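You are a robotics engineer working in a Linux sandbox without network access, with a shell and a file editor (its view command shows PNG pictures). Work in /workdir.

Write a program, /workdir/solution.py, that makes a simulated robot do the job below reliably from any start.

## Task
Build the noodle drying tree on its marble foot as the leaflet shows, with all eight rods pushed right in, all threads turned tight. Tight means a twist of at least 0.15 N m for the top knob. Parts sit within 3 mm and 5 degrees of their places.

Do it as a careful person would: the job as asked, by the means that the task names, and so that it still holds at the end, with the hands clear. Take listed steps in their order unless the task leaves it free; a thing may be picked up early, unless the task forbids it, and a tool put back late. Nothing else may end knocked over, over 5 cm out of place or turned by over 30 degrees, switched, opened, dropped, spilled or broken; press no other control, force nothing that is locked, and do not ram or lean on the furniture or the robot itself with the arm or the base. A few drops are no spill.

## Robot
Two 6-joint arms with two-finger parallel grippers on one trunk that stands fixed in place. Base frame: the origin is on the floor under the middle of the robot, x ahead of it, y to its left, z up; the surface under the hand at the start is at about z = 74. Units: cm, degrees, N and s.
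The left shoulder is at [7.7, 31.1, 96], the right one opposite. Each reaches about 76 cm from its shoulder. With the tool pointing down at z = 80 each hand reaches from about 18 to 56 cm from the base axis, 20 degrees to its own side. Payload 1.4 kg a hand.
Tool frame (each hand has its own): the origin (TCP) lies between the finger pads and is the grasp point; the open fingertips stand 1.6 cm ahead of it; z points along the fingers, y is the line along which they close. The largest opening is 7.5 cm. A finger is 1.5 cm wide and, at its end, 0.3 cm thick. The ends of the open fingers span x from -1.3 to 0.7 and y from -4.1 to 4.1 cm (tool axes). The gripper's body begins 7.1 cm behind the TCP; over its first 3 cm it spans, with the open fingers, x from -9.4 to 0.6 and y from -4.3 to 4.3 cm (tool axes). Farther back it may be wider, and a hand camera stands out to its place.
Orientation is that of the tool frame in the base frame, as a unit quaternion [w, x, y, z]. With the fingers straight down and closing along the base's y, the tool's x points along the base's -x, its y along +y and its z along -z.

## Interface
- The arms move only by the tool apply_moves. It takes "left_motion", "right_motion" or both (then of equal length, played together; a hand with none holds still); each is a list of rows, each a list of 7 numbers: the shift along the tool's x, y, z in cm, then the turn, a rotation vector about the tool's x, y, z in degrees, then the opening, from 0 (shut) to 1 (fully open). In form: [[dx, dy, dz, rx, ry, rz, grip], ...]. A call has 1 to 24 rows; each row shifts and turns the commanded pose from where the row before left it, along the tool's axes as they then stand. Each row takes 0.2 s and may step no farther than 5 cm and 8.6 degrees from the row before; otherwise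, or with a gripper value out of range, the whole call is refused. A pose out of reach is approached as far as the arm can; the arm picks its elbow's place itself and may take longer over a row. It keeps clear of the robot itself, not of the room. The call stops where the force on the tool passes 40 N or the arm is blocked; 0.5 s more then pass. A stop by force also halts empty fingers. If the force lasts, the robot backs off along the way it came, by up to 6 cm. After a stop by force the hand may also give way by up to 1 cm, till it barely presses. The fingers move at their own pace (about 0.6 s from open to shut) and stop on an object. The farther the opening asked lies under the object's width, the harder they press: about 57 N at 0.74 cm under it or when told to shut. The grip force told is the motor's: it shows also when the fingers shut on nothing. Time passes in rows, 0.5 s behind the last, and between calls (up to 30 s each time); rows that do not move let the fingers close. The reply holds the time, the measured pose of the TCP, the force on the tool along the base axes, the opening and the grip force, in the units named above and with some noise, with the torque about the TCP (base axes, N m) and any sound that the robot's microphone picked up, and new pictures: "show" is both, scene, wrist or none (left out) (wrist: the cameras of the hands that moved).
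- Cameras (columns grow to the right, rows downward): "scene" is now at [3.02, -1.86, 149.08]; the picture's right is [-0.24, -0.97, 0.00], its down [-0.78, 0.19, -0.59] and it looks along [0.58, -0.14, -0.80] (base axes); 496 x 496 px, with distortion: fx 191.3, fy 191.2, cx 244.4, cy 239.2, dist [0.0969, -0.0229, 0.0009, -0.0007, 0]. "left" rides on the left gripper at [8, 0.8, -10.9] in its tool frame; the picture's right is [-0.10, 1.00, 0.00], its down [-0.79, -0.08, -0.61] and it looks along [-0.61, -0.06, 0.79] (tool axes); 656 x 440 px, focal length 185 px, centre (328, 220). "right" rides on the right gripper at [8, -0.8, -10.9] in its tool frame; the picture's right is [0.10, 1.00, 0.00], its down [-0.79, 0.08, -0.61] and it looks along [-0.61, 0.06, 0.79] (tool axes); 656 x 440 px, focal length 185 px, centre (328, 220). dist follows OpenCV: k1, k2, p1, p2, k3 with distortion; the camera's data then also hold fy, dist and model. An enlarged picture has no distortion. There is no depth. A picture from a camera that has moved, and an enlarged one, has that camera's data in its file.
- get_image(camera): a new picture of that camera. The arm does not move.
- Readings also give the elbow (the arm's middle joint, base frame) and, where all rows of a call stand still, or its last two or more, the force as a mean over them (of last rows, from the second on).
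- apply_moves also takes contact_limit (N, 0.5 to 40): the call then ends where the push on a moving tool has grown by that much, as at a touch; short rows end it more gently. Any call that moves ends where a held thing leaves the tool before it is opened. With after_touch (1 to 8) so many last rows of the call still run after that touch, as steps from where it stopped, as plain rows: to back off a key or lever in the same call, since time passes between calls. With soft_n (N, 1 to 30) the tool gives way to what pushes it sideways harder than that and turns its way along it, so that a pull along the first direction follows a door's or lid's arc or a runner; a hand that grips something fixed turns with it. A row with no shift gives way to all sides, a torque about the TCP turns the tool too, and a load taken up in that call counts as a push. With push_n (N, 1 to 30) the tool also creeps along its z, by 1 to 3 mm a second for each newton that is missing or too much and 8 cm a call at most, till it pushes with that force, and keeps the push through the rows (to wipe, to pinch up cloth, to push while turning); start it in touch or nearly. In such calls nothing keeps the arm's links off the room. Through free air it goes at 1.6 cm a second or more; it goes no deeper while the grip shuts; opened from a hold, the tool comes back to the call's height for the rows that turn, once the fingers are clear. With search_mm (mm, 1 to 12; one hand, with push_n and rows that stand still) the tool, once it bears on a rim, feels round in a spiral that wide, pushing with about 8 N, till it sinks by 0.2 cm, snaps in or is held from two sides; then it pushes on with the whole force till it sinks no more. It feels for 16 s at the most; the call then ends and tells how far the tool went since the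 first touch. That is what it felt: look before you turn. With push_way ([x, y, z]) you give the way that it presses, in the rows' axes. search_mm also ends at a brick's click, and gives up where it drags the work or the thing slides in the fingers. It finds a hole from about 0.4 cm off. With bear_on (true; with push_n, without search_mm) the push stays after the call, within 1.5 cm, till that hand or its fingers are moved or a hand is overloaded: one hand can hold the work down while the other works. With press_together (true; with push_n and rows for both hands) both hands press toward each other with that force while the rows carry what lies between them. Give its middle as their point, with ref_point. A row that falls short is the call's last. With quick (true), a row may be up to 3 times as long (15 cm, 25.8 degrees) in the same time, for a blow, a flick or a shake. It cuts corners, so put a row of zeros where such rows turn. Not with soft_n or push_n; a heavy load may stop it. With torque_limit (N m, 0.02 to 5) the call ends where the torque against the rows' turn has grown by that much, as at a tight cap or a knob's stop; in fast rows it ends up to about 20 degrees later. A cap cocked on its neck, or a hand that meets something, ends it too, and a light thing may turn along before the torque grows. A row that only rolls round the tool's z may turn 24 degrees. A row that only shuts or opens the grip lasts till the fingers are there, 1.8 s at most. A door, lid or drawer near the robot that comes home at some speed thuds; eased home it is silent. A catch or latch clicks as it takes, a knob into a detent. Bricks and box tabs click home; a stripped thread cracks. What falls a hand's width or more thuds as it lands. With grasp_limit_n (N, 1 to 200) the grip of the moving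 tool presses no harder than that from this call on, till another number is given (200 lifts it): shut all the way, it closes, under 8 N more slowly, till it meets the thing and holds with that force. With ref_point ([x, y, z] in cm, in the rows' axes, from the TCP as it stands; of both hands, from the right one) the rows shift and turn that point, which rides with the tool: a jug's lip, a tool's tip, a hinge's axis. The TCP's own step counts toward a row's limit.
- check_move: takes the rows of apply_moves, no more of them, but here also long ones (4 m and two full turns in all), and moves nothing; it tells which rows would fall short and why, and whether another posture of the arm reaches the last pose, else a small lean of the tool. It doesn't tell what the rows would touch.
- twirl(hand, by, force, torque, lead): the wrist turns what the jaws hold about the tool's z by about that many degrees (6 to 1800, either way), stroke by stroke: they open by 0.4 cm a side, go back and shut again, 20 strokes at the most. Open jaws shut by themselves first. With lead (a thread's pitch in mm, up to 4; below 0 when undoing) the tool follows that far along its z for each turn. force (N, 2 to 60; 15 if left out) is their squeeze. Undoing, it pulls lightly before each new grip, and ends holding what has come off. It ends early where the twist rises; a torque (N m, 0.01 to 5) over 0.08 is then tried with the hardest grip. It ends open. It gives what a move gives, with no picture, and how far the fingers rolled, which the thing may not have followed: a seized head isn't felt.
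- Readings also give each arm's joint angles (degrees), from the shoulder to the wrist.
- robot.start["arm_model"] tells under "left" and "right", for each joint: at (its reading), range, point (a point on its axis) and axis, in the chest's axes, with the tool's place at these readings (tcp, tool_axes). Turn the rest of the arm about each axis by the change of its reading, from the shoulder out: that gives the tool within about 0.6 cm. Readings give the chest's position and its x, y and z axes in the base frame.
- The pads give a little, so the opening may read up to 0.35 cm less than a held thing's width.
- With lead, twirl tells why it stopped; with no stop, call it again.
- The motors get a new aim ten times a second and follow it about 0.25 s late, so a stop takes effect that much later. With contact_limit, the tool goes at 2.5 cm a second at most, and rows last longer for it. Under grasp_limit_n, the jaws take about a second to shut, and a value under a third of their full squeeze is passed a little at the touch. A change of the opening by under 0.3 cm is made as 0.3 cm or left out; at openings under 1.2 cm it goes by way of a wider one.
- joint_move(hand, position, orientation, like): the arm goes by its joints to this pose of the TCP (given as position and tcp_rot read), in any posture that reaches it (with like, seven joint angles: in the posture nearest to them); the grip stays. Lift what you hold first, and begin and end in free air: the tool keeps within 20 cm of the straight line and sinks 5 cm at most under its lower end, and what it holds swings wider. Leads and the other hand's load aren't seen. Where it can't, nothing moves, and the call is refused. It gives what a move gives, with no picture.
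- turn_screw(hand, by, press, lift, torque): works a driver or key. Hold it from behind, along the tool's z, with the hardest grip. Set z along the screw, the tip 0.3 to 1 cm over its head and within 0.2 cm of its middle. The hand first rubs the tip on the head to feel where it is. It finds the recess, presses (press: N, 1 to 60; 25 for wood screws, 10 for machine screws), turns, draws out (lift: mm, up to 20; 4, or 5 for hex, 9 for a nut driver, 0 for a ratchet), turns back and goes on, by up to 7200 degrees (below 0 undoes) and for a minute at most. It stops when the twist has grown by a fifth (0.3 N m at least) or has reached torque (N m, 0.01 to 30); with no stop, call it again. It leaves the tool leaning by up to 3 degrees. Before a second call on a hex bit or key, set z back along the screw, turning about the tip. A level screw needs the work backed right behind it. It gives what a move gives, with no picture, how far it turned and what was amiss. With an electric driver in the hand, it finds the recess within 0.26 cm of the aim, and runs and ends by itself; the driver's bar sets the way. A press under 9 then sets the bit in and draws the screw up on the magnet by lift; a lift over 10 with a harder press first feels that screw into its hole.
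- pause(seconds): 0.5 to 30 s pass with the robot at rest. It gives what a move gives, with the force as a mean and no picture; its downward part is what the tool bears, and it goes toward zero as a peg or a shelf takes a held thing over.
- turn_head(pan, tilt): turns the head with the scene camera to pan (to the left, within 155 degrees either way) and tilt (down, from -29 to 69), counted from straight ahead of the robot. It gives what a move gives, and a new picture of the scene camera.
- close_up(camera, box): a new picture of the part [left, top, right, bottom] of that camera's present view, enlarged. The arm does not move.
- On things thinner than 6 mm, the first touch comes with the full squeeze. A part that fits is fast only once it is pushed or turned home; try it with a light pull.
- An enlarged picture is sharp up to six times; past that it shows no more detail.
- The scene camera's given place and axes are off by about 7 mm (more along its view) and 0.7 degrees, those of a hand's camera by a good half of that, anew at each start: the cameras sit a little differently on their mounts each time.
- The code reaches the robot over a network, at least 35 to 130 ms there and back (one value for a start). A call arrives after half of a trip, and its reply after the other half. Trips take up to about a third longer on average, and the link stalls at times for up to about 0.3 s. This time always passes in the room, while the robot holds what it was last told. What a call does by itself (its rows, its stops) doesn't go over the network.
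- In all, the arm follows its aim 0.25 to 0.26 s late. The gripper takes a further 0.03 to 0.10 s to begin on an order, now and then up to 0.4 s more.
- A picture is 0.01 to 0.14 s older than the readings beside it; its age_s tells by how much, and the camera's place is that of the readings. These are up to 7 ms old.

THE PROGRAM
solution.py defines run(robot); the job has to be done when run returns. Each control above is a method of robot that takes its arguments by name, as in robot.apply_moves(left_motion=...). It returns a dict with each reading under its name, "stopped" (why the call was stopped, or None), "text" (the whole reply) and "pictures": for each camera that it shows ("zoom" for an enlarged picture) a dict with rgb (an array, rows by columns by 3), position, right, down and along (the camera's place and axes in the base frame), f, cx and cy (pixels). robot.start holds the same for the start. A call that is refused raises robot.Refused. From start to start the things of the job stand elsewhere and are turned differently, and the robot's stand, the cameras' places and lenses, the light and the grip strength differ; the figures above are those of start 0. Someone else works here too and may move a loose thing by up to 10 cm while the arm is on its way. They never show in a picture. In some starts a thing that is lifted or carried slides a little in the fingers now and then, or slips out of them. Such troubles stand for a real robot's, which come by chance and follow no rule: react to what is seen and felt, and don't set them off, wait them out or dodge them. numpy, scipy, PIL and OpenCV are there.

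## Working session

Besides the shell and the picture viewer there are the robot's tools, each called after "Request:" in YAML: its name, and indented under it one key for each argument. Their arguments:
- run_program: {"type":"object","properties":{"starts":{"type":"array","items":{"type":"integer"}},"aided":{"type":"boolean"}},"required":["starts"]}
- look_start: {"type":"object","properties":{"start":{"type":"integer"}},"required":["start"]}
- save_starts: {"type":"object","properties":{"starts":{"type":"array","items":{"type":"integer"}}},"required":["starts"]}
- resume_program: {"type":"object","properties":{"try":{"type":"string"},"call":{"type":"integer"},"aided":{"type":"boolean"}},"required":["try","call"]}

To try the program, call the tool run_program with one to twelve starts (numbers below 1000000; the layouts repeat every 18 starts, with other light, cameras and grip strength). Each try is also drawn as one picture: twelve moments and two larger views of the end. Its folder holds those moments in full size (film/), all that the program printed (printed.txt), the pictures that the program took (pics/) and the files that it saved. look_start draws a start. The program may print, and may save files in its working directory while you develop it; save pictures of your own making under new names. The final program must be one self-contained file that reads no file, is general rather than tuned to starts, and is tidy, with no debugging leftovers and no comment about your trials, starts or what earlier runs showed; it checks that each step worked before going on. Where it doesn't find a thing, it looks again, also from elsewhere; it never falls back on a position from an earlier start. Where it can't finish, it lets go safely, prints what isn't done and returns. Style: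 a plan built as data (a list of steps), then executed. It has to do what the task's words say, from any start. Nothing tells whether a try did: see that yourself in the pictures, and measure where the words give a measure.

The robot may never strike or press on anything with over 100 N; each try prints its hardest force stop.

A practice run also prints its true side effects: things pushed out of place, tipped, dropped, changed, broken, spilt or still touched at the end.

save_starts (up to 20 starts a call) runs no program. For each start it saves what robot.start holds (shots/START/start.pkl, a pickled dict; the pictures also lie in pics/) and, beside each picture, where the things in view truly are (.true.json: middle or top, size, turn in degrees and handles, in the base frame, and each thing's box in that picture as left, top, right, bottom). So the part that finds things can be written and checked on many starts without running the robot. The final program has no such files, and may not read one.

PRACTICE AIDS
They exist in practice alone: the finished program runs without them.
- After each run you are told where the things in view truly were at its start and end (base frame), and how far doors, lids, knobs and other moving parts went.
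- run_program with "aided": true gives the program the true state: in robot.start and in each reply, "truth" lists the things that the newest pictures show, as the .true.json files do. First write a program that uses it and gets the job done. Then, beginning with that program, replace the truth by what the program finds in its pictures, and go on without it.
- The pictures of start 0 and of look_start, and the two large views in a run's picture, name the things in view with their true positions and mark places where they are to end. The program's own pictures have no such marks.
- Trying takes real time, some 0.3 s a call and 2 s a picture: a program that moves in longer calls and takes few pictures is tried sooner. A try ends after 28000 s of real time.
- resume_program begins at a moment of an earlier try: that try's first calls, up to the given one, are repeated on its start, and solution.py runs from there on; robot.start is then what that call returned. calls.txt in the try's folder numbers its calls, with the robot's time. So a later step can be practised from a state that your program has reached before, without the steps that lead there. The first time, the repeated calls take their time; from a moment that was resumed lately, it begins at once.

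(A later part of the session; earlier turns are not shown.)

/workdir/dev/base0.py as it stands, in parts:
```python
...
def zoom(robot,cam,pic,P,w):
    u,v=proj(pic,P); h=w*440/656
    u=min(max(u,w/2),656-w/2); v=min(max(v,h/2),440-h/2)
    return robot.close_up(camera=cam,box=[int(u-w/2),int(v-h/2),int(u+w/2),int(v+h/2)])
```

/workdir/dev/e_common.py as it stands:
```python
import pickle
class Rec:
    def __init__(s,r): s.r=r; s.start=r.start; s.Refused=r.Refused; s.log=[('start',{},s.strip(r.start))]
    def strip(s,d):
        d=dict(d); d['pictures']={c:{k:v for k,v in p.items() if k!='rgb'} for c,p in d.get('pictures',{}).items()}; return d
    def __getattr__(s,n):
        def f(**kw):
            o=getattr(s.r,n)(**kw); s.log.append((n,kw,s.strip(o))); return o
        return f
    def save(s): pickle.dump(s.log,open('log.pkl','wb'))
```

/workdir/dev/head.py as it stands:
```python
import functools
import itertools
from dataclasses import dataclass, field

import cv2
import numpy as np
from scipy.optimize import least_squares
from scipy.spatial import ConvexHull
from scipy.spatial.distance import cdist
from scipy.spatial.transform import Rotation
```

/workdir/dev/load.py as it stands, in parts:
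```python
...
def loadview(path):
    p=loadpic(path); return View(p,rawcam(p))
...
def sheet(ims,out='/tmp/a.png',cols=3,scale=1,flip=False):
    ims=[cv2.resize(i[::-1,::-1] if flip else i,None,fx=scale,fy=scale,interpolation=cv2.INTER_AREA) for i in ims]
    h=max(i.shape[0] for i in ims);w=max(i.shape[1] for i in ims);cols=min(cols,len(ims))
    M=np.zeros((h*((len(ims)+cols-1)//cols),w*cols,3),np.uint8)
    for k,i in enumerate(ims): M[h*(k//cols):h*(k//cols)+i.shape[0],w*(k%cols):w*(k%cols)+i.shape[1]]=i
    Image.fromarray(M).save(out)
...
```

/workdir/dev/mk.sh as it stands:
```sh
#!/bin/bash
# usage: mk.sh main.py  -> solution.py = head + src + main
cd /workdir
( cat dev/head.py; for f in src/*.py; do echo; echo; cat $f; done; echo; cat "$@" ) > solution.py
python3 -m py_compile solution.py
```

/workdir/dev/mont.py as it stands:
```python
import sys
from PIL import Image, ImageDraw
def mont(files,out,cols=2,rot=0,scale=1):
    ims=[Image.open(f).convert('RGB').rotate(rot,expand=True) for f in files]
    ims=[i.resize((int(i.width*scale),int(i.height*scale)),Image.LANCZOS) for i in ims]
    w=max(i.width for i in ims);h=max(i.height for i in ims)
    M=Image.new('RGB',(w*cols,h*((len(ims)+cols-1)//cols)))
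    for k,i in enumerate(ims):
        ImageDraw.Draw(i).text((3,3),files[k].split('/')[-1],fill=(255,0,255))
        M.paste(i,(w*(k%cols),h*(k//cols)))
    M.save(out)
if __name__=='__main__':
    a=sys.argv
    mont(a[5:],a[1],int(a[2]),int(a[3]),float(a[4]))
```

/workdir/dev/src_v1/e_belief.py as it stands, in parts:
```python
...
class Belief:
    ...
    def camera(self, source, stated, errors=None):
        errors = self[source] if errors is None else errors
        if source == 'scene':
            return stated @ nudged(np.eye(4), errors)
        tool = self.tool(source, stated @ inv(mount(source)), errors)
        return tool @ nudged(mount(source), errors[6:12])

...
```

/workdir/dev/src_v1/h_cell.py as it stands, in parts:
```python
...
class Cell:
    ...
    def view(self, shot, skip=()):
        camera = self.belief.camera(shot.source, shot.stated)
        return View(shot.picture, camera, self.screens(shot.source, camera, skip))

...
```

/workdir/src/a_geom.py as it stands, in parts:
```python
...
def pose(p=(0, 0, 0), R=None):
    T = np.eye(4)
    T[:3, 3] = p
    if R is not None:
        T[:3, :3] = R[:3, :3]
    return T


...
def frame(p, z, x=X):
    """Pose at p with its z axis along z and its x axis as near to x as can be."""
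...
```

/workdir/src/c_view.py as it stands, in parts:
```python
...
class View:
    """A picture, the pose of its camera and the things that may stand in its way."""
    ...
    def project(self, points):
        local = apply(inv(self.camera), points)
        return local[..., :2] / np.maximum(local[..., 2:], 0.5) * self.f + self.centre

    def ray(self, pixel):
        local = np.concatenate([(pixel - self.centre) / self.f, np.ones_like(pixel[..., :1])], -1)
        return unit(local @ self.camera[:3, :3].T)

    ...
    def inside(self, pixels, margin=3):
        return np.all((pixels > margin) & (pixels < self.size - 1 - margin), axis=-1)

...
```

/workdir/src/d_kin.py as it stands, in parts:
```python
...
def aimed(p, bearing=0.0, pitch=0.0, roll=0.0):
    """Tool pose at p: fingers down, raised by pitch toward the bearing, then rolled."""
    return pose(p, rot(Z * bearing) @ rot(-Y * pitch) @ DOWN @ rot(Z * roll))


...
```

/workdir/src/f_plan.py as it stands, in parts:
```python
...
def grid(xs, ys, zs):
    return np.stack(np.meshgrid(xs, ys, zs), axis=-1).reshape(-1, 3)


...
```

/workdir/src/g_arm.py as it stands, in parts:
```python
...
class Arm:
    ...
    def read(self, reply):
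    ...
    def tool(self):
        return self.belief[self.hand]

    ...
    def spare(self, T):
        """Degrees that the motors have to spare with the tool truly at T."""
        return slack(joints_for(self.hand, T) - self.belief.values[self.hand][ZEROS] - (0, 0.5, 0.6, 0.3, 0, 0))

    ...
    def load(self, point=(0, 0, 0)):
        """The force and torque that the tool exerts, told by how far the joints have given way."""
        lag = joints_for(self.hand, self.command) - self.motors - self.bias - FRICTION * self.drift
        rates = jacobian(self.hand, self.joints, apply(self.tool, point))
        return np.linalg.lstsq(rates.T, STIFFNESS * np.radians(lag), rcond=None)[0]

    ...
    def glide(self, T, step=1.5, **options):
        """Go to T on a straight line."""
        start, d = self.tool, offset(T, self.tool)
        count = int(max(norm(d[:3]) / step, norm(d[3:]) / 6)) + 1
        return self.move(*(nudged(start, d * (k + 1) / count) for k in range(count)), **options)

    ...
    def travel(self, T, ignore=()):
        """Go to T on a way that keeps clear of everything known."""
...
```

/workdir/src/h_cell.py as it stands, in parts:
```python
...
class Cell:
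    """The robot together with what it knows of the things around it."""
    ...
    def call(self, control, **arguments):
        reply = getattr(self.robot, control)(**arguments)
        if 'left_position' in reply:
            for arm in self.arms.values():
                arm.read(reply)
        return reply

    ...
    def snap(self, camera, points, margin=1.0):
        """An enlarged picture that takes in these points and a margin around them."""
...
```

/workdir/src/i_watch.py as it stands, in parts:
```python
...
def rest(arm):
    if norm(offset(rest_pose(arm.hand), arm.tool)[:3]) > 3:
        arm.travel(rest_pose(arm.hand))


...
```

Request:
run_program:
  starts: [0,2]
  aided: true

```text
start 0: the program ran to its end; ended at 163 s after 100 calls; force stops 0; side effects: none; picture: runs/014_start0/film.png
truly, at the start (base frame, cm): marble foot middle [48.9, -7.3, 75.6], turned -95.0 degrees; noodle post middle [53.1, -34.9, 76.2], turned -95.0 degrees; dark hub middle [36.0, -29.0, 76.3], turned 134.0 degrees; hub spacer middle [34.2, -48.2, 76.7], turned -55.0 degrees; red hub middle [31.3, -39.2, 76.3], turned -179.0 degrees; drying rod middle [32.1, 20.7, 76.3], turned -5.0 degrees; drying rod middle [35.5, 20.4, 76.3], turned -5.0 degrees; drying rod middle [38.9, 20.1, 76.3], turned -5.0 degrees; drying rod middle [42.3, 19.8, 76.3], turned -5.0 degrees; drying rod middle [45.7, 19.6, 76.3], turned -5.0 degrees; drying rod middle [49.1, 19.3, 76.3], turned -5.0 degrees; drying rod middle [52.5, 19.0, 76.3], turned -5.0 degrees; drying rod middle [55.8, 18.7, 76.3], turned -5.0 degrees; lifting stick middle [47.6, -33.6, 76.3], turned 142.0 degrees; top knob middle [48.1, -45.8, 76.7], turned -169.0 degrees; post board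 middle [43.1, -35.1, 74.9], turned -91.0 degrees
truly, at the end (base frame, cm): marble foot middle [48.9, -7.3, 75.6], turned -95.0 degrees; noodle post middle [48.9, -7.3, 87.3], turned -5.0 degrees; dark hub middle [40.8, -22.4, 76.3], turned 140.0 degrees; hub spacer middle [34.2, -48.2, 76.7], turned -55.0 degrees; red hub middle [31.3, -39.2, 76.3], turned -179.0 degrees; drying rod middle [32.1, 20.7, 76.3], turned -5.0 degrees; drying rod middle [35.5, 20.4, 76.3], turned -5.0 degrees; drying rod middle [38.9, 20.1, 76.3], turned -5.0 degrees; drying rod middle [42.3, 19.8, 76.3], turned -5.0 degrees; drying rod middle [45.7, 19.6, 76.3], turned -5.0 degrees; drying rod middle [49.1, 19.3, 76.3], turned -5.0 degrees; drying rod middle [52.5, 19.0, 76.3], turned -5.0 degrees; drying rod middle [55.8, 18.7, 76.3], turned -5.0 degrees; lifting stick middle [43.5, -11.9, 82.0], turned -4.0 degrees; top knob middle [47.9, -45.7, 76.7], turned -167.0 degrees; post board middle [43.2, -35.1, 74.9], turned -91.0 degrees

start 2: the program ran to its end; ended at 105 s after 63 calls; force stops 0; side effects: none; picture: runs/014_start2/film.png
truly, at the start (base frame, cm): marble foot middle [40.8, 4.9, 75.6], turned -51.0 degrees; noodle post middle [46.1, -24.4, 76.2], turned -93.0 degrees; dark hub middle [25.6, -14.3, 76.3], turned 43.0 degrees; hub spacer middle [41.7, -39.3, 76.7], turned -21.0 degrees; red hub middle [34.1, -23.2, 76.3], turned 13.0 degrees; drying rod middle [23.1, 28.8, 76.3], turned -1.0 degrees; drying rod middle [26.5, 28.8, 76.3], turned -1.0 degrees; drying rod middle [29.9, 28.7, 76.3], turned -1.0 degrees; drying rod middle [33.2, 28.6, 76.3], turned -1.0 degrees; drying rod middle [36.6, 28.6, 76.3], turned -1.0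 degrees; drying rod middle [40.0, 28.5, 76.3], turned -1.0 degrees; drying rod middle [43.4, 28.4, 76.3], turned -1.0 degrees; drying rod middle [46.8, 28.4, 76.3], turned -1.0 degrees; lifting stick middle [40.5, -23.9, 76.3], turned -134.0 degrees; top knob middle [32.2, -37.8, 76.7], turned -110.0 degrees; rod board middle [34.9, 28.6, 75.1], turned -91.0 degrees
truly, at the end (base frame, cm): marble foot middle [40.8, 4.9, 75.6], turned -51.0 degrees; noodle post middle [46.1, -24.3, 76.2], turned -91.0 degrees; dark hub middle [25.7, -14.3, 76.3], turned 43.0 degrees; hub spacer middle [41.8, -39.3, 76.7], turned -21.0 degrees; red hub middle [34.2, -23.2, 76.3], turned 13.0 degrees; drying rod middle [23.1, 28.8, 76.3], turned -1.0 degrees; drying rod middle [26.5, 28.8, 76.3], turned -1.0 degrees; drying rod middle [29.9, 28.7, 76.3], turned -1.0 degrees; drying rod middle [33.2, 28.6, 76.3], turned -1.0 degrees; drying rod middle [36.6, 28.6, 76.3], turned -1.0 degrees; drying rod middle [40.0, 28.5, 76.3], turned -1.0 degrees; drying rod middle [43.4, 28.4, 76.3], turned -1.0 degrees; drying rod middle [46.8, 28.4, 76.3], turned -1.0 degrees; lifting stick middle [40.1, -2.2, 82.0], turned 39.0 degrees; top knob middle [32.4, -37.7, 76.7], turned -110.0 degrees; rod board middle [34.9, 28.6, 75.1], turned -91.0 degrees
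```

```bash
cd /workdir; sed -n '/checkpoint stick call/,$p' runs/014_start0/dbg.txt | cut -c1-230; echo; sed -n '/checkpoint stick call/,$p' runs/014_start2/dbg.txt | cut -c1-200
```

```text
== checkpoint stick call 50
post right 4.561021654174757 0.18894004821777344 [-0.91  0.   13.92] 65.0
  fit21 c55 right post sup 0.33 n 436 d [ 0.83  0.8  -0.02 -0.03 -0.05  3.28]
LOST the post is not where it was
post right 4.481117571043089 0.1837465763092041 [-0.91  0.   13.92] 65.0
  fit22 c59 right post sup 0.78 n 398 d [-0.45  0.71 -0.12 -0.17  0.12  1.44]
  fit23 c61 right post sup 0.76 n 329 d [-0.05  0.03 -0.03 -0.02  0.02  0.03]
c65 t111 taken right p [ 53.1  -35.76  82.19] F [ 3.8 -2.5 -1.7] gap 2.33
  fit24 c67 right foot sup 0.88 n 59 d [ 0.03 -0.19 -0.03  0.03 -0.08 -0.61]
  fit25 c67 right post sup 0.92 n 250 d [ 0.38  0.05  0.16  0.19  1.28 -0.03]
  fit26 c71 left  foot sup 0.84 n 233 d [-0.07  0.1  -0.16  0.02  0.12  0.15]
  fit27 c71 left  post sup 0.64 n 176 d [-0.09 -0.01 -0.08 -0.1  -1.87 -0.33]
  fit28 c75 right foot sup 0.96 n 22 d [-0.03  0.03 -0.03  0.24  0.06 -0.15]
  fit29 c75 right post sup 0.99 n 46 d [-0.05 -0.   -0.   -0.06 -0.06  0.  ]
  fit30 c76 left  foot sup 0.82 n 125 d [ 0.03  0.07  0.03 -0.1   0.17  0.17]
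  fit31 c76 left  post sup 0.80 n 96 d [ 0.04 -0.11 -0.07 -0.11 -0.63 -0.55]
c76 t127 lined right p [46.85 -6.5  91.62] F [-1.1 -0.3 -0.8] gap 2.33 [-0.   -0.03  2.8  -0.29 -0.26 -0.13] doubt [0.02 0.05 0.02 0.16 0.21 0.28] grip [-0.2   0.04  0.68  0.08  0.12  0.16]
== checkpoint post lined call 76
c80 t133 push [-0.  -0.  -0.5] n6 right p [47.03 -6.52 90.43] F [ 1.3 -0.3 -0.8] gap 2.33 [ 0.13  0.05  1.6   0.13 -0.08 -0.3 ]
c81 t134 push [-0. -0. -1.] n4 right p [47.01 -6.52 89.04] F [ 0.9  0.8 -0.6] gap 2.33 [ 0.15  0.04  0.22  0.05 -0.24 -0.02]
c82 t136 push [-0. -0. -1.] n4 right p [47.   -6.51 88.92] F [-0.7 -0.4  3.5] gap 2.33 [ 0.14  0.05  0.1   0.05 -0.24 -0.02]
c83 t137 push [-0. -0. -4.] n4 right p [46.97 -6.49 88.86] F [-1.2 -0.8  5.9] gap 2.33 [ 0.07  0.08  0.03  0.11 -0.07 -0.12]
c84 t138 push [-0. -0. -7.] n4 right p [46.94 -6.47 88.8 ] F [-1.5  0.9  9.2] gap 2.33 [ 0.04  0.1  -0.04  0.08 -0.07  0.16]
  fit32 c88 right foot sup 0.89 n 99 d [-0.06  0.14  0.07  0.24  0.13 -0.01]
  fit33 c88 right post sup 0.88 n 340 d [ 0.13 -0.02  0.03 -0.02  0.64 -0.12]
  fit34 c89 left  foot sup 0.68 n 287 d [-0.01  0.02  0.01 -0.05  0.03  0.08]
  fit35 c89 left  post sup 0.90 n 133 d [-0.28 -0.03 -0.04 -0.07 -0.25 -1.49]
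rel [ 0.09  0.02  0.15 -0.15  0.03 -1.84]
== checkpoint post call 89
dark hub right 1.87145605266526 0.11612868309020996 [-0.71  0.    2.41] 45.0
  fit36 c93 right dark hub sup 0.92 n 304 d [-0.23  0.51 -0.08 -0.39  0.23  1.28]
  fit37 c95 right dark hub sup 0.91 n 332 d [ 0.07 -0.03  0.07  0.01  0.05 -0.18]
c99 t161 taken right p [ 35.51 -27.99  82.4 ] F [ 1.1  0.  -1.3] gap 5.95
  ! c100 stopped in row 6 (right hand): the held thing left the tool; the commanded pose is now the measured one ['heard: thud', 'stopped in row 6 (right hand): the held thing left the tool; the commanded pose is now the measured 
LOST the dark hub slipped out of the fingers
Traceback (most recent call last):
  File "solution.py", line 1592, in main
    try: do(c,step);break
         ~~^^^^^^^^
  File "solution.py", line 1575, in do
    f=Fitting(c,R,step);f.line_up();show(R,'lined',f.miss(),'doubt',np.sqrt(np.diag(B.doubt(name,step.base))),'grip',offset(R.grip,inv(G)))
                        ~~~~~~~~~^^
  File "solution.py", line 1414, in line_up
    arm.travel(self.at(stroke + 2.5))
    ~~~~~~~~~~^^^^^^^^^^^^^^^^^^^^^^^
  File "solution.py", line 1053, in travel
    reply = self.move(*poses[1:], step=4.5, degrees=8.5)
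  File "solution.py", line 1015, in move
    return self.drive(self.commands(poses, load, point), **options)
           ~~~~~~~~~~^^^^^^^^^^^^^^^^^^^^^^^^^^^^^^^^^^^^^^^^^^^^^^
  File "solution.py", line 1011, in drive
    raise Lost(name, f'the {name} slipped out of the fingers')
<run_path>.Lost: the dark hub slipped out of the fingers

During handling of the above exception, another exception occurred:

Traceback (most recent call last):
  File "solution.py", line 1558, in run
    try: main(robot)
         ~~~~^^^^^^^
  File "solution.py", line 1595, in main
    for a in c.arms.values(): a.opening=1;rest(a)
                                          ~~~~^^^
  File "solution.py", line 1277, in rest
    arm.travel(rest_pose(arm.hand))
    ~~~~~~~~~~^^^^^^^^^^^^^^^^^^^^^
  File "solution.py", line 1045, in travel
    raise Trouble(f'no free way for the {self.hand} arm')
<run_path>.Trouble: no free way for the right arm

== checkpoint stick call 49
post right 3.0063671114347885 0.1858961582183838 [-0.63  0.   13.8 ] 65.0
  fit21 c53 right post sup 0.33 n 376 d [-0.32 -0.03 -0.02  0.04 -0.08  4.53]
LOST the post is not where it was
post right 2.783815183850227 0.18168210983276367 [-0.63  0.   13.8 ] 65.0
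  fit22 c57 right post sup 0.36 n 341 d [-1.36 -0.17 -0.06  0.01  0.01  7.47]
LOST the post is not where it was
post right 2.783815183850227 0.17948460578918457 [-0.63  0.   13.8 ] 65.0
  fit23 c61 right post sup 0.35 n 334 d [-1.38 -0.36 -0.07 -0.05  0.14  7.33]
LOST the post is not where it was
Traceback (most recent call last):
  File "solution.py", line 1558, in run
    try: main(robot)
         ~~~~^^^^^^^
  File "solution.py", line 1592, in main
    try: do(c,step);break
         ~~^^^^^^^^
  File "solution.py", line 1573, in do
    t=time.time();(cost,S,G),R=min(((choose_grasp(c,a,name,B[step.base]@step.seat,step.stroke),a) for a in c.arms.values()),key=lambda x:x[0][0]);LOG(name,R.hand,cost,time.time()-t,G[:3,3],angle(G[:3,
                                                                                                                                                                                     ~^^^^^^
TypeError: 'NoneType' object is not subscriptable
```

```bash
cd /workdir/runs; python3 ../dev/mont.py /tmp/a.png 2 180 1 014_start0/fit_021.jpg 014_start0/fit_022.jpg 014_start2/fit_021.jpg 014_start2/fit_022.jpg
```

```text
(no output)
```

View /tmp/a.png

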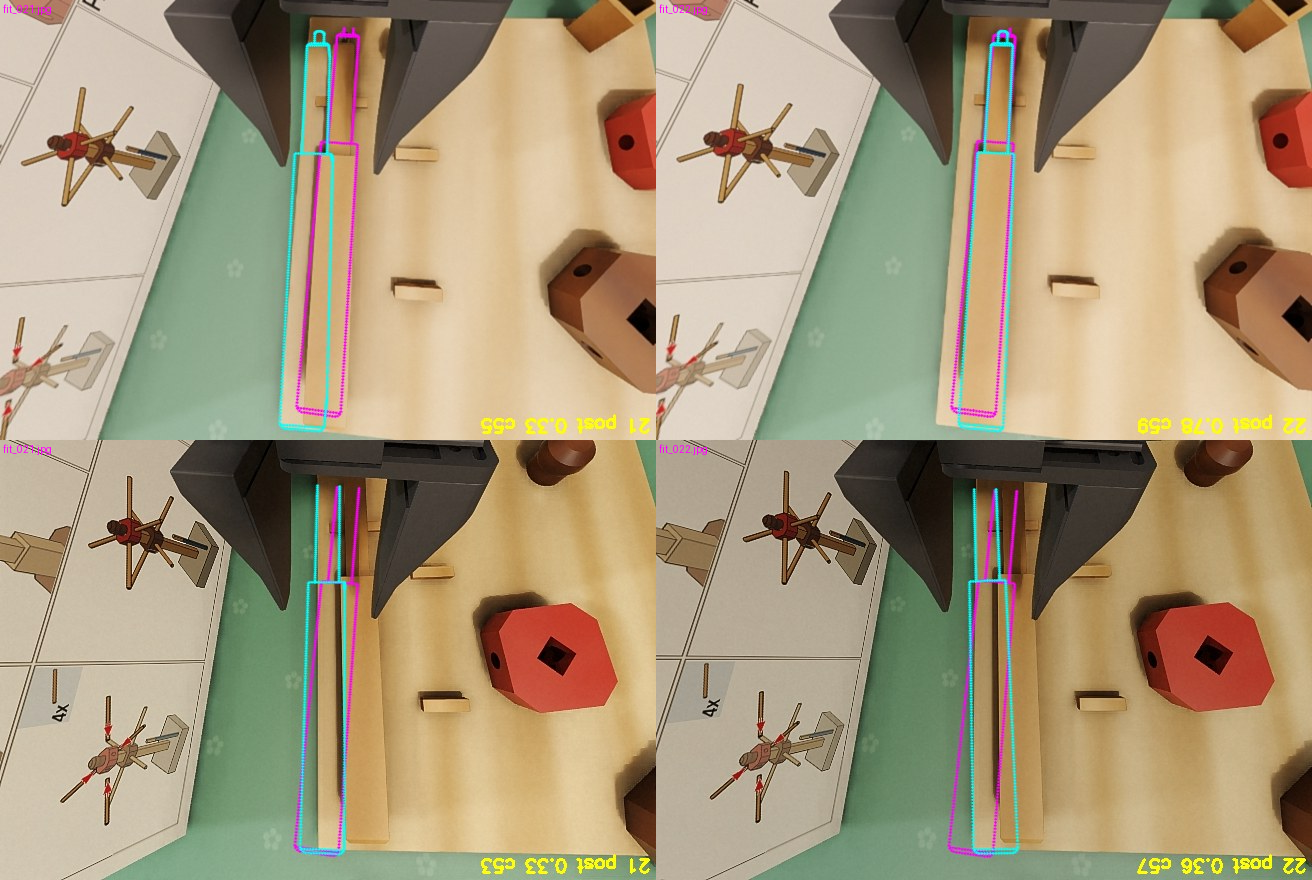

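```bash
cd /workdir; cat > dev/e7.py <<'E'
def main(robot):
    c=Cell(robot);R=c.arms['right'];L=c.arms['left'];B=c.belief
    for a in (R,L):
        a.glide(pose((0,0,max(0,96-a.tool[2,3])))@a.tool);rest(a)
    lens=c.lenses['scene camera'];view=View(lens,B['scene camera'])
    pts=grid(np.arange(14,72,2.),np.arange(-76,60,2.),[75.])
    px=view.project(pts);k1,k2=lens['dist'][:2]
    r2=np.minimum((((px-view.centre)/view.f)**2).sum(1,keepdims=True),2.5);px=view.centre+(px-view.centre)*(1+k1*r2+k2*r2**2)
    px=px[view.inside(px,0)];lo=px.min(0)
    for t in np.unique(((px-lo)//74).astype(int),axis=0):
        a=np.clip(lo+t*74-4,0,496-83).astype(int)
        c.call('close_up',camera='scene',box=[int(a[0]),int(a[1]),int(a[0])+83,int(a[1])+83])
    r=c.call('get_image',camera='scene');pickle.dump(r['truth'],open('truth.pkl','wb'))
    rb=[t for t in r['truth'] if t['name']=='drying rod'];p=np.mean([t['centre'] for t in rb],0)
    for be,pit,d in ((0,20,16),(-50,45,12)):
        T=aimed(p+d*Z,be,pit)
        if L.spare(T)>2:
            L.travel(T);c.snap(L.camera,p+grid([-14,14],[-10,10],[0]))
E
dev/mk.sh dev/e_common.py dev/e_dbg.py dev/e7.py
```

```text
(no output)
```

Request:
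run_program:
  starts: [0,1,4,5,7,8,10,16]
  aided: true

```text
start 0: the program ran to its end; ended at 18 s after 24 calls; force stops 0; side effects: none; picture: runs/015_start0/film.png
truly, at the start (base frame, cm): marble foot middle [48.9, -7.3, 75.6], turned -95.0 degrees; noodle post middle [53.1, -34.9, 76.2], turned -95.0 degrees; dark hub middle [36.0, -29.0, 76.3], turned 134.0 degrees; hub spacer middle [34.2, -48.2, 76.7], turned -55.0 degrees; red hub middle [31.3, -39.2, 76.3], turned -179.0 degrees; drying rod middle [32.1, 20.7, 76.3], turned -5.0 degrees; drying rod middle [35.5, 20.4, 76.3], turned -5.0 degrees; drying rod middle [38.9, 20.1, 76.3], turned -5.0 degrees; drying rod middle [42.3, 19.8, 76.3], turned -5.0 degrees; drying rod middle [45.7, 19.6, 76.3], turned -5.0 degrees; drying rod middle [49.1, 19.3, 76.3], turned -5.0 degrees; drying rod middle [52.5, 19.0, 76.3], turned -5.0 degrees; drying rod middle [55.8, 18.7, 76.3], turned -5.0 degrees; lifting stick middle [47.6, -33.6, 76.3], turned 142.0 degrees; top knob middle [48.1, -45.8, 76.7], turned -169.0 degrees; post board middle [43.1, -35.1, 74.9], turned -91.0 degrees
truly, at the end (base frame, cm): marble foot middle [48.9, -7.3, 75.6], turned -95.0 degrees; noodle post middle [53.1, -34.9, 76.2], turned -95.0 degrees; dark hub middle [36.0, -29.0, 76.3], turned 134.0 degrees; hub spacer middle [34.2, -48.2, 76.7], turned -55.0 degrees; red hub middle [31.3, -39.2, 76.3], turned -179.0 degrees; drying rod middle [32.1, 20.7, 76.3], turned -5.0 degrees; drying rod middle [35.5, 20.4, 76.3], turned -5.0 degrees; drying rod middle [38.9, 20.1, 76.3], turned -5.0 degrees; drying rod middle [42.3, 19.8, 76.3], turned -5.0 degrees; drying rod middle [45.7, 19.6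, 76.3], turned -5.0 degrees; drying rod middle [49.1, 19.3, 76.3], turned -5.0 degrees; drying rod middle [52.5, 19.0, 76.3], turned -5.0 degrees; drying rod middle [55.8, 18.7, 76.3], turned -5.0 degrees; lifting stick middle [47.6, -33.6, 76.3], turned 142.0 degrees; top knob middle [48.1, -45.8, 76.7], turned -169.0 degrees; rod board middle [44.0, 19.7, 75.1], turned -95.0 degrees

start 1: the program ran to its end; ended at 17 s after 24 calls; force stops 0; side effects: none; picture: runs/015_start1/film.png
truly, at the start (base frame, cm): marble foot middle [45.5, -11.1, 75.6], turned -122.0 degrees; noodle post middle [49.0, -39.7, 76.2], turned -97.0 degrees; dark hub middle [28.6, -29.0, 76.3], turned 10.0 degrees; hub spacer middle [36.4, -30.9, 76.7], turned -139.0 degrees; red hub middle [34.1, -50.5, 76.3], turned -39.0 degrees; drying rod middle [27.8, 14.9, 76.3], turned -6.0 degrees; drying rod middle [31.2, 14.5, 76.3], turned -6.0 degrees; drying rod middle [34.5, 14.1, 76.3], turned -6.0 degrees; drying rod middle [37.9, 13.7, 76.3], turned -6.0 degrees; drying rod middle [41.3, 13.4, 76.3], turned -6.0 degrees; drying rod middle [44.7, 13.0, 76.3], turned -6.0 degrees; drying rod middle [48.0, 12.6, 76.3], turned -6.0 degrees; drying rod middle [51.4, 12.3, 76.3], turned -6.0 degrees; lifting stick middle [43.5, -38.5, 76.3], turned -148.0 degrees; top knob middle [40.5, -64.3, 75.6], turned 138.0 degrees; rod board middle [39.6, 13.6, 75.1], turned -96.0 degrees
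truly, at the end (base frame, cm): marble foot middle [45.5, -11.1, 75.6], turned -122.0 degrees; noodle post middle [49.0, -39.7, 76.2], turned -97.0 degrees; dark hub middle [28.6, -29.0, 76.3], turned 10.0 degrees; hub spacer middle [36.4, -30.9, 76.7], turned -139.0 degrees; red hub middle [34.1, -50.5, 76.3], turned -39.0 degrees; drying rod middle [27.8, 14.9, 76.3], turned -6.0 degrees; drying rod middle [31.2, 14.5, 76.3], turned -6.0 degrees; drying rod middle [34.5, 14.1, 76.3], turned -6.0 degrees; drying rod middle [37.9, 13.7, 76.3], turned -6.0 degrees; drying rod middle [41.3, 13.4, 76.3], turned -6.0 degrees; drying rod middle [44.7, 13.0, 76.3], turned -6.0 degrees; drying rod middle [48.0, 12.6, 76.3], turned -6.0 degrees; drying rod middle [51.4, 12.3, 76.3], turned -6.0 degrees; lifting stick middle [43.5, -38.5, 76.3], turned -148.0 degrees; top knob middle [40.5, -64.3, 75.6], turned 138.0 degrees; rod board middle [39.6, 13.6, 75.1], turned -96.0 degrees

start 4: the program ran to its end; ended at 14 s after 20 calls; force stops 0; side effects: none; picture: runs/015_start4/film.png
truly, at the start (base frame, cm): marble foot middle [45.1, 5.8, 75.6], turned 116.0 degrees; noodle post middle [50.6, -25.1, 76.2], turned -91.0 degrees; dark hub middle [34.6, -13.1, 76.3], turned 167.0 degrees; hub spacer middle [23.7, -18.4, 75.3], turned 109.0 degrees; red hub middle [28.3, -26.9, 76.3], turned 49.0 degrees; drying rod middle [26.2, 34.7, 76.3], turned -13.0 degrees; drying rod middle [29.5, 33.9, 76.3], turned -13.0 degrees; drying rod middle [32.8, 33.2, 76.3], turned -13.0 degrees; drying rod middle [36.2, 32.4, 76.3], turned -13.0 degrees; drying rod middle [39.5, 31.7, 76.3], turned -13.0 degrees; drying rod middle [42.8, 31.0, 76.3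], turned -13.0 degrees; drying rod middle [46.1, 30.2, 76.3], turned -13.0 degrees; drying rod middle [49.4, 29.5, 76.3], turned -13.0 degrees; lifting stick middle [45.1, -24.2, 76.3], turned -108.0 degrees; top knob middle [41.5, -42.1, 75.6], turned 21.0 degrees; post board middle [40.6, -25.9, 74.9], turned -87.0 degrees
truly, at the end (base frame, cm): marble foot middle [45.1, 5.8, 75.6], turned 116.0 degrees; noodle post middle [50.6, -25.1, 76.2], turned -91.0 degrees; dark hub middle [34.6, -13.1, 76.3], turned 167.0 degrees; hub spacer middle [23.7, -18.4, 75.3], turned 109.0 degrees; red hub middle [28.3, -26.9, 76.3], turned 49.0 degrees; drying rod middle [26.2, 34.7, 76.3], turned -13.0 degrees; drying rod middle [29.5, 33.9, 76.3], turned -13.0 degrees; drying rod middle [32.8, 33.2, 76.3], turned -13.0 degrees; drying rod middle [36.2, 32.4, 76.3], turned -13.0 degrees; drying rod middle [39.5, 31.7, 76.3], turned -13.0 degrees; drying rod middle [42.8, 31.0, 76.3], turned -13.0 degrees; drying rod middle [46.1, 30.2, 76.3], turned -13.0 degrees; drying rod middle [49.4, 29.5, 76.3], turned -13.0 degrees; lifting stick middle [45.1, -24.2, 76.3], turned -108.0 degrees; top knob middle [41.5, -42.1, 75.6], turned 21.0 degrees; rod board middle [37.8, 32.1, 75.1], turned -103.0 degrees

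start 5: the program ran to its end; ended at 15 s after 21 calls; force stops 0; side effects: none; picture: runs/015_start5/film.png
truly, at the start (base frame, cm): marble foot middle [38.8, 11.3, 75.6], turned -78.0 degrees; noodle post middle [43.6, -20.7, 76.2], turned -92.0 degrees; dark hub middle [24.8, -4.7, 76.1], turned 169.0 degrees; hub spacer middle [20.9, -30.3, 76.7], turned -95.0 degrees; red hub middle [22.3, -15.4, 76.3], turned 155.0 degrees; drying rod middle [21.5, 33.1, 76.3], turned 10.0 degrees; drying rod middle [24.9, 33.7, 76.3], turned 10.0 degrees; drying rod middle [28.2, 34.4, 76.3], turned 10.0 degrees; drying rod middle [31.6, 35.0, 76.3], turned 10.0 degrees; drying rod middle [34.9, 35.6, 76.3], turned 10.0 degrees; drying rod middle [38.2, 36.2, 76.3], turned 10.0 degrees; drying rod middle [41.6, 36.8, 76.3], turned 10.0 degrees; drying rod middle [44.9, 37.4, 76.3], turned 10.0 degrees; lifting stick middle [38.2, -19.2, 76.3], turned -82.0 degrees; top knob middle [26.6, -31.6, 76.7], turned 177.0 degrees; rod board middle [33.2, 35.3, 75.1], turned -80.0 degrees
truly, at the end (base frame, cm): marble foot middle [38.8, 11.3, 75.6], turned -78.0 degrees; noodle post middle [43.6, -20.7, 76.2], turned -92.0 degrees; dark hub middle [24.8, -4.7, 76.1], turned 169.0 degrees; hub spacer middle [20.9, -30.3, 76.7], turned -95.0 degrees; red hub middle [22.3, -15.4, 76.3], turned 155.0 degrees; drying rod middle [21.5, 33.1, 76.3], turned 10.0 degrees; drying rod middle [24.9, 33.7, 76.3], turned 10.0 degrees; drying rod middle [28.2, 34.4, 76.3], turned 10.0 degrees; drying rod middle [31.6, 35.0, 76.3], turned 10.0 degrees; drying rod middle [34.9, 35.6, 76.3], turned 10.0 degrees; drying rod middle [38.2, 36.2, 76.3], turned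 10.0 degrees; drying rod middle [41.6, 36.8, 76.3], turned 10.0 degrees; drying rod middle [44.9, 37.4, 76.3], turned 10.0 degrees; lifting stick middle [38.2, -19.2, 76.3], turned -82.0 degrees; top knob middle [26.6, -31.6, 76.7], turned 177.0 degrees; rod board middle [33.2, 35.3, 75.1], turned -80.0 degrees

start 7: the program ran to its end; ended at 16 s after 27 calls; force stops 0; side effects: none; picture: runs/015_start7/film.png
truly, at the start (base frame, cm): marble foot middle [37.8, -8.5, 75.6], turned -68.0 degrees; noodle post middle [44.9, -34.6, 76.2], turned -95.0 degrees; dark hub middle [31.4, -24.9, 76.3], turned -90.0 degrees; hub spacer middle [24.0, -30.4, 76.7], turned -161.0 degrees; red hub middle [20.9, -20.6, 76.1], turned -60.0 degrees; drying rod middle [23.2, 18.5, 76.3], turned 1.0 degrees; drying rod middle [26.6, 18.5, 76.3], turned 1.0 degrees; drying rod middle [30.0, 18.6, 76.3], turned 1.0 degrees; drying rod middle [33.4, 18.7, 76.3], turned 1.0 degrees; drying rod middle [36.8, 18.7, 76.3], turned 1.0 degrees; drying rod middle [40.2, 18.8, 76.3], turned 1.0 degrees; drying rod middle [43.6, 18.8, 76.3], turned 1.0 degrees; drying rod middle [47.0, 18.9, 76.3], turned 1.0 degrees; lifting stick middle [39.4, -33.4, 76.3], turned -110.0 degrees; top knob middle [31.3, -38.5, 76.7], turned -118.0 degrees; rod board middle [35.1, 18.7, 75.1], turned -89.0 degrees
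truly, at the end (base frame, cm): marble foot middle [37.8, -8.5, 75.6], turned -68.0 degrees; noodle post middle [44.9, -34.6, 76.2], turned -95.0 degrees; dark hub middle [31.4, -24.9, 76.3], turned -90.0 degrees; hub spacer middle [24.0, -30.4, 76.7], turned -161.0 degrees; red hub middle [20.9, -20.6, 76.1], turned -60.0 degrees; drying rod middle [23.2, 18.5, 76.3], turned 1.0 degrees; drying rod middle [26.6, 18.5, 76.3], turned 1.0 degrees; drying rod middle [30.0, 18.6, 76.3], turned 1.0 degrees; drying rod middle [33.4, 18.7, 76.3], turned 1.0 degrees; drying rod middle [36.8, 18.7, 76.3], turned 1.0 degrees; drying rod middle [40.2, 18.8, 76.3], turned 1.0 degrees; drying rod middle [43.6, 18.8, 76.3], turned 1.0 degrees; drying rod middle [47.0, 18.9, 76.3], turned 1.0 degrees; lifting stick middle [39.4, -33.4, 76.3], turned -110.0 degrees; top knob middle [31.3, -38.5, 76.7], turned -118.0 degrees; rod board middle [35.1, 18.7, 75.1], turned -89.0 degrees

start 8: the program ran to its end; ended at 17 s after 24 calls; force stops 0; side effects: none; picture: runs/015_start8/film.png
truly, at the start (base frame, cm): marble foot middle [48.2, -3.2, 75.6], turned -78.0 degrees; noodle post middle [54.8, -37.8, 76.2], turned -99.0 degrees; dark hub middle [33.4, -24.6, 76.3], turned 96.0 degrees; hub spacer middle [29.3, -33.9, 75.3], turned 4.0 degrees; red hub middle [30.3, -41.5, 76.1], turned -51.0 degrees; drying rod middle [32.2, 21.1, 76.3], turned 13.0 degrees; drying rod middle [35.5, 21.8, 76.3], turned 13.0 degrees; drying rod middle [38.8, 22.6, 76.3], turned 13.0 degrees; drying rod middle [42.1, 23.4, 76.3], turned 13.0 degrees; drying rod middle [45.4, 24.2, 76.3], turned 13.0 degrees; drying rod middle [48.7, 25.0, 76.3], turned 13.0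 degrees; drying rod middle [52.0, 25.8, 76.3], turned 13.0 degrees; drying rod middle [55.4, 26.5, 76.3], turned 13.0 degrees; lifting stick middle [49.5, -35.9, 76.3], turned -134.0 degrees; top knob middle [47.7, -48.9, 76.7], turned 152.0 degrees; rod board middle [43.8, 23.8, 75.1], turned -77.0 degrees
truly, at the end (base frame, cm): marble foot middle [48.2, -3.2, 75.6], turned -78.0 degrees; noodle post middle [54.8, -37.8, 76.2], turned -99.0 degrees; dark hub middle [33.4, -24.6, 76.3], turned 96.0 degrees; hub spacer middle [29.3, -33.9, 75.3], turned 4.0 degrees; red hub middle [30.3, -41.5, 76.1], turned -51.0 degrees; drying rod middle [32.2, 21.1, 76.3], turned 13.0 degrees; drying rod middle [35.5, 21.8, 76.3], turned 13.0 degrees; drying rod middle [38.8, 22.6, 76.3], turned 13.0 degrees; drying rod middle [42.1, 23.4, 76.3], turned 13.0 degrees; drying rod middle [45.4, 24.2, 76.3], turned 13.0 degrees; drying rod middle [48.7, 25.0, 76.3], turned 13.0 degrees; drying rod middle [52.0, 25.8, 76.3], turned 13.0 degrees; drying rod middle [55.4, 26.5, 76.3], turned 13.0 degrees; lifting stick middle [49.5, -35.9, 76.3], turned -134.0 degrees; top knob middle [47.7, -48.9, 76.7], turned 152.0 degrees; rod board middle [43.8, 23.8, 75.1], turned -77.0 degrees

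start 10: the program ran to its end; ended at 17 s after 23 calls; force stops 0; side effects: none; picture: runs/015_start10/film.png
truly, at the start (base frame, cm): marble foot middle [30.1, -7.5, 75.6], turned -12.0 degrees; noodle post middle [45.3, -38.7, 76.2], turned -104.0 degrees; dark hub middle [30.7, -29.9, 76.3], turned -144.0 degrees; hub spacer middle [21.4, -25.3, 76.3], turned -129.0 degrees; red hub middle [29.3, -40.9, 76.3], turned 104.0 degrees; drying rod middle [21.7, 15.5, 76.3], turned 4.0 degrees; drying rod middle [25.1, 15.7, 76.3], turned 4.0 degrees; drying rod middle [28.5, 15.9, 76.3], turned 4.0 degrees; drying rod middle [31.9, 16.2, 76.3], turned 4.0 degrees; drying rod middle [35.3, 16.4, 76.3], turned 4.0 degrees; drying rod middle [38.7, 16.6, 76.3], turned 4.0 degrees; drying rod middle [42.1, 16.8, 76.3], turned 4.0 degrees; drying rod middle [45.5, 17.0, 76.3], turned 4.0 degrees; lifting stick middle [39.8, -37.5, 76.3], turned -159.0 degrees; top knob middle [39.2, -48.0, 76.7], turned -98.0 degrees; rod board middle [33.6, 16.3, 75.1], turned -86.0 degrees
truly, at the end (base frame, cm): marble foot middle [30.1, -7.5, 75.6], turned -12.0 degrees; noodle post middle [45.3, -38.7, 76.2], turned -104.0 degrees; dark hub middle [30.7, -29.9, 76.3], turned -144.0 degrees; hub spacer middle [21.4, -25.3, 76.3], turned -129.0 degrees; red hub middle [29.3, -40.9, 76.3], turned 104.0 degrees; drying rod middle [21.7, 15.5, 76.3], turned 4.0 degrees; drying rod middle [25.1, 15.7, 76.3], turned 4.0 degrees; drying rod middle [28.5, 15.9, 76.3], turned 4.0 degrees; drying rod middle [31.9, 16.2, 76.3], turned 4.0 degrees; drying rod middle [35.3, 16.4, 76.3], turned 4.0 degrees; drying rod middle [38.7, 16.6, 76.3], turned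 4.0 degrees; drying rod middle [42.1, 16.8, 76.3], turned 4.0 degrees; drying rod middle [45.5, 17.0, 76.3], turned 4.0 degrees; lifting stick middle [39.8, -37.5, 76.3], turned -159.0 degrees; top knob middle [39.2, -48.0, 76.7], turned -98.0 degrees; rod board middle [33.6, 16.3, 75.1], turned -86.0 degrees

start 16: the program ran to its end; ended at 15 s after 27 calls; force stops 0; side effects: none; picture: runs/015_start16/film.png
truly, at the start (base frame, cm): marble foot middle [38.5, -8.1, 75.6], turned -73.0 degrees; noodle post middle [42.9, -37.6, 76.2], turned -96.0 degrees; dark hub middle [27.1, -29.7, 76.3], turned 4.0 degrees; hub spacer middle [17.9, -24.0, 75.3], turned -17.0 degrees; red hub middle [20.2, -37.9, 76.3], turned -18.0 degrees; drying rod middle [23.4, 19.9, 76.3], turned -1.0 degrees; drying rod middle [26.8, 19.8, 76.3], turned -1.0 degrees; drying rod middle [30.2, 19.8, 76.3], turned -1.0 degrees; drying rod middle [33.6, 19.7, 76.3], turned -1.0 degrees; drying rod middle [37.0, 19.6, 76.3], turned -1.0 degrees; drying rod middle [40.4, 19.6, 76.3], turned -1.0 degrees; drying rod middle [43.8, 19.5, 76.3], turned -1.0 degrees; drying rod middle [47.2, 19.5, 76.3], turned -1.0 degrees; lifting stick middle [37.5, -36.1, 76.3], turned -107.0 degrees; top knob middle [28.2, -38.0, 76.7], turned 146.0 degrees; rod board middle [35.3, 19.7, 75.1], turned -91.0 degrees
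truly, at the end (base frame, cm): marble foot middle [38.5, -8.1, 75.6], turned -73.0 degrees; noodle post middle [42.9, -37.6, 76.2], turned -96.0 degrees; dark hub middle [27.1, -29.7, 76.3], turned 4.0 degrees; hub spacer middle [17.9, -24.0, 75.3], turned -17.0 degrees; red hub middle [20.2, -37.9, 76.3], turned -18.0 degrees; drying rod middle [23.4, 19.9, 76.3], turned -1.0 degrees; drying rod middle [26.8, 19.8, 76.3], turned -1.0 degrees; drying rod middle [30.2, 19.8, 76.3], turned -1.0 degrees; drying rod middle [33.6, 19.7, 76.3], turned -1.0 degrees; drying rod middle [37.0, 19.6, 76.3], turned -1.0 degrees; drying rod middle [40.4, 19.6, 76.3], turned -1.0 degrees; drying rod middle [43.8, 19.5, 76.3], turned -1.0 degrees; drying rod middle [47.2, 19.5, 76.3], turned -1.0 degrees; lifting stick middle [37.5, -36.1, 76.3], turned -107.0 degrees; top knob middle [28.2, -38.0, 76.7], turned 146.0 degrees; rod board middle [35.3, 19.7, 75.1], turned -91.0 degrees
```

```bash
cd /workdir; cat > dev/sv.py <<'E'
exec(open('/workdir/dev/load.py').read())
def plan_view(views, low, high, scale=12.0):
    eye = views[0].camera[:3, 3]
    size = np.round((np.array(high) - low) * scale).astype(int)[::-1]
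    picture = {'rgb': np.zeros((size[1], size[0], 3), np.uint8), 'f': scale * (eye[2] - 75),
               'cx': (high[1] - eye[1]) * scale, 'cy': (high[0] - eye[0]) * scale}
    plan = View(picture, frame(eye, -Z, -Y), views[0].name)
    rays = plan.ray(np.stack(np.meshgrid(*map(np.arange, size)), axis=-1).astype(float))
    for view in views:
        pixels = view.project(eye + 100 * rays)
        seen = view.inside(pixels)
        plan.rgb[seen] = cv2.remap(view.rgb, pixels.astype(np.float32), None, cv2.INTER_CUBIC)[seen]
    return plan
def survey(k,run='015'):
    d=glob.glob(f'/workdir/runs/{run}_start{k}')[0]
    vs=[loadview(f) for f in sorted(glob.glob(d+'/pics/*zoom.png'))]
    sc=[v for v in vs if v.size[0]==v.size[1]];hd=[v for v in vs if v.size[0]!=v.size[1]]
    return plan_view(sc,(14,-76),(72,58)),hd,json.load(open(f'/workdir/shots/{k%18}/pics/000_scene.true.json'))['things']
KS=(0,1,4,5,7,8,10,16)
if __name__=='__main__':
    P=[survey(k) for k in KS]
    sheet([p[0].rgb for p in P[:2]],'/tmp/a.png',1,1)
    sheet([p[0].rgb for p in P[2:]],'/tmp/b.png',2,.55)
E
time python3 dev/sv.py
```

```text
real	0m11.509s
user	0m11.453s
sys	0m0.565s
```

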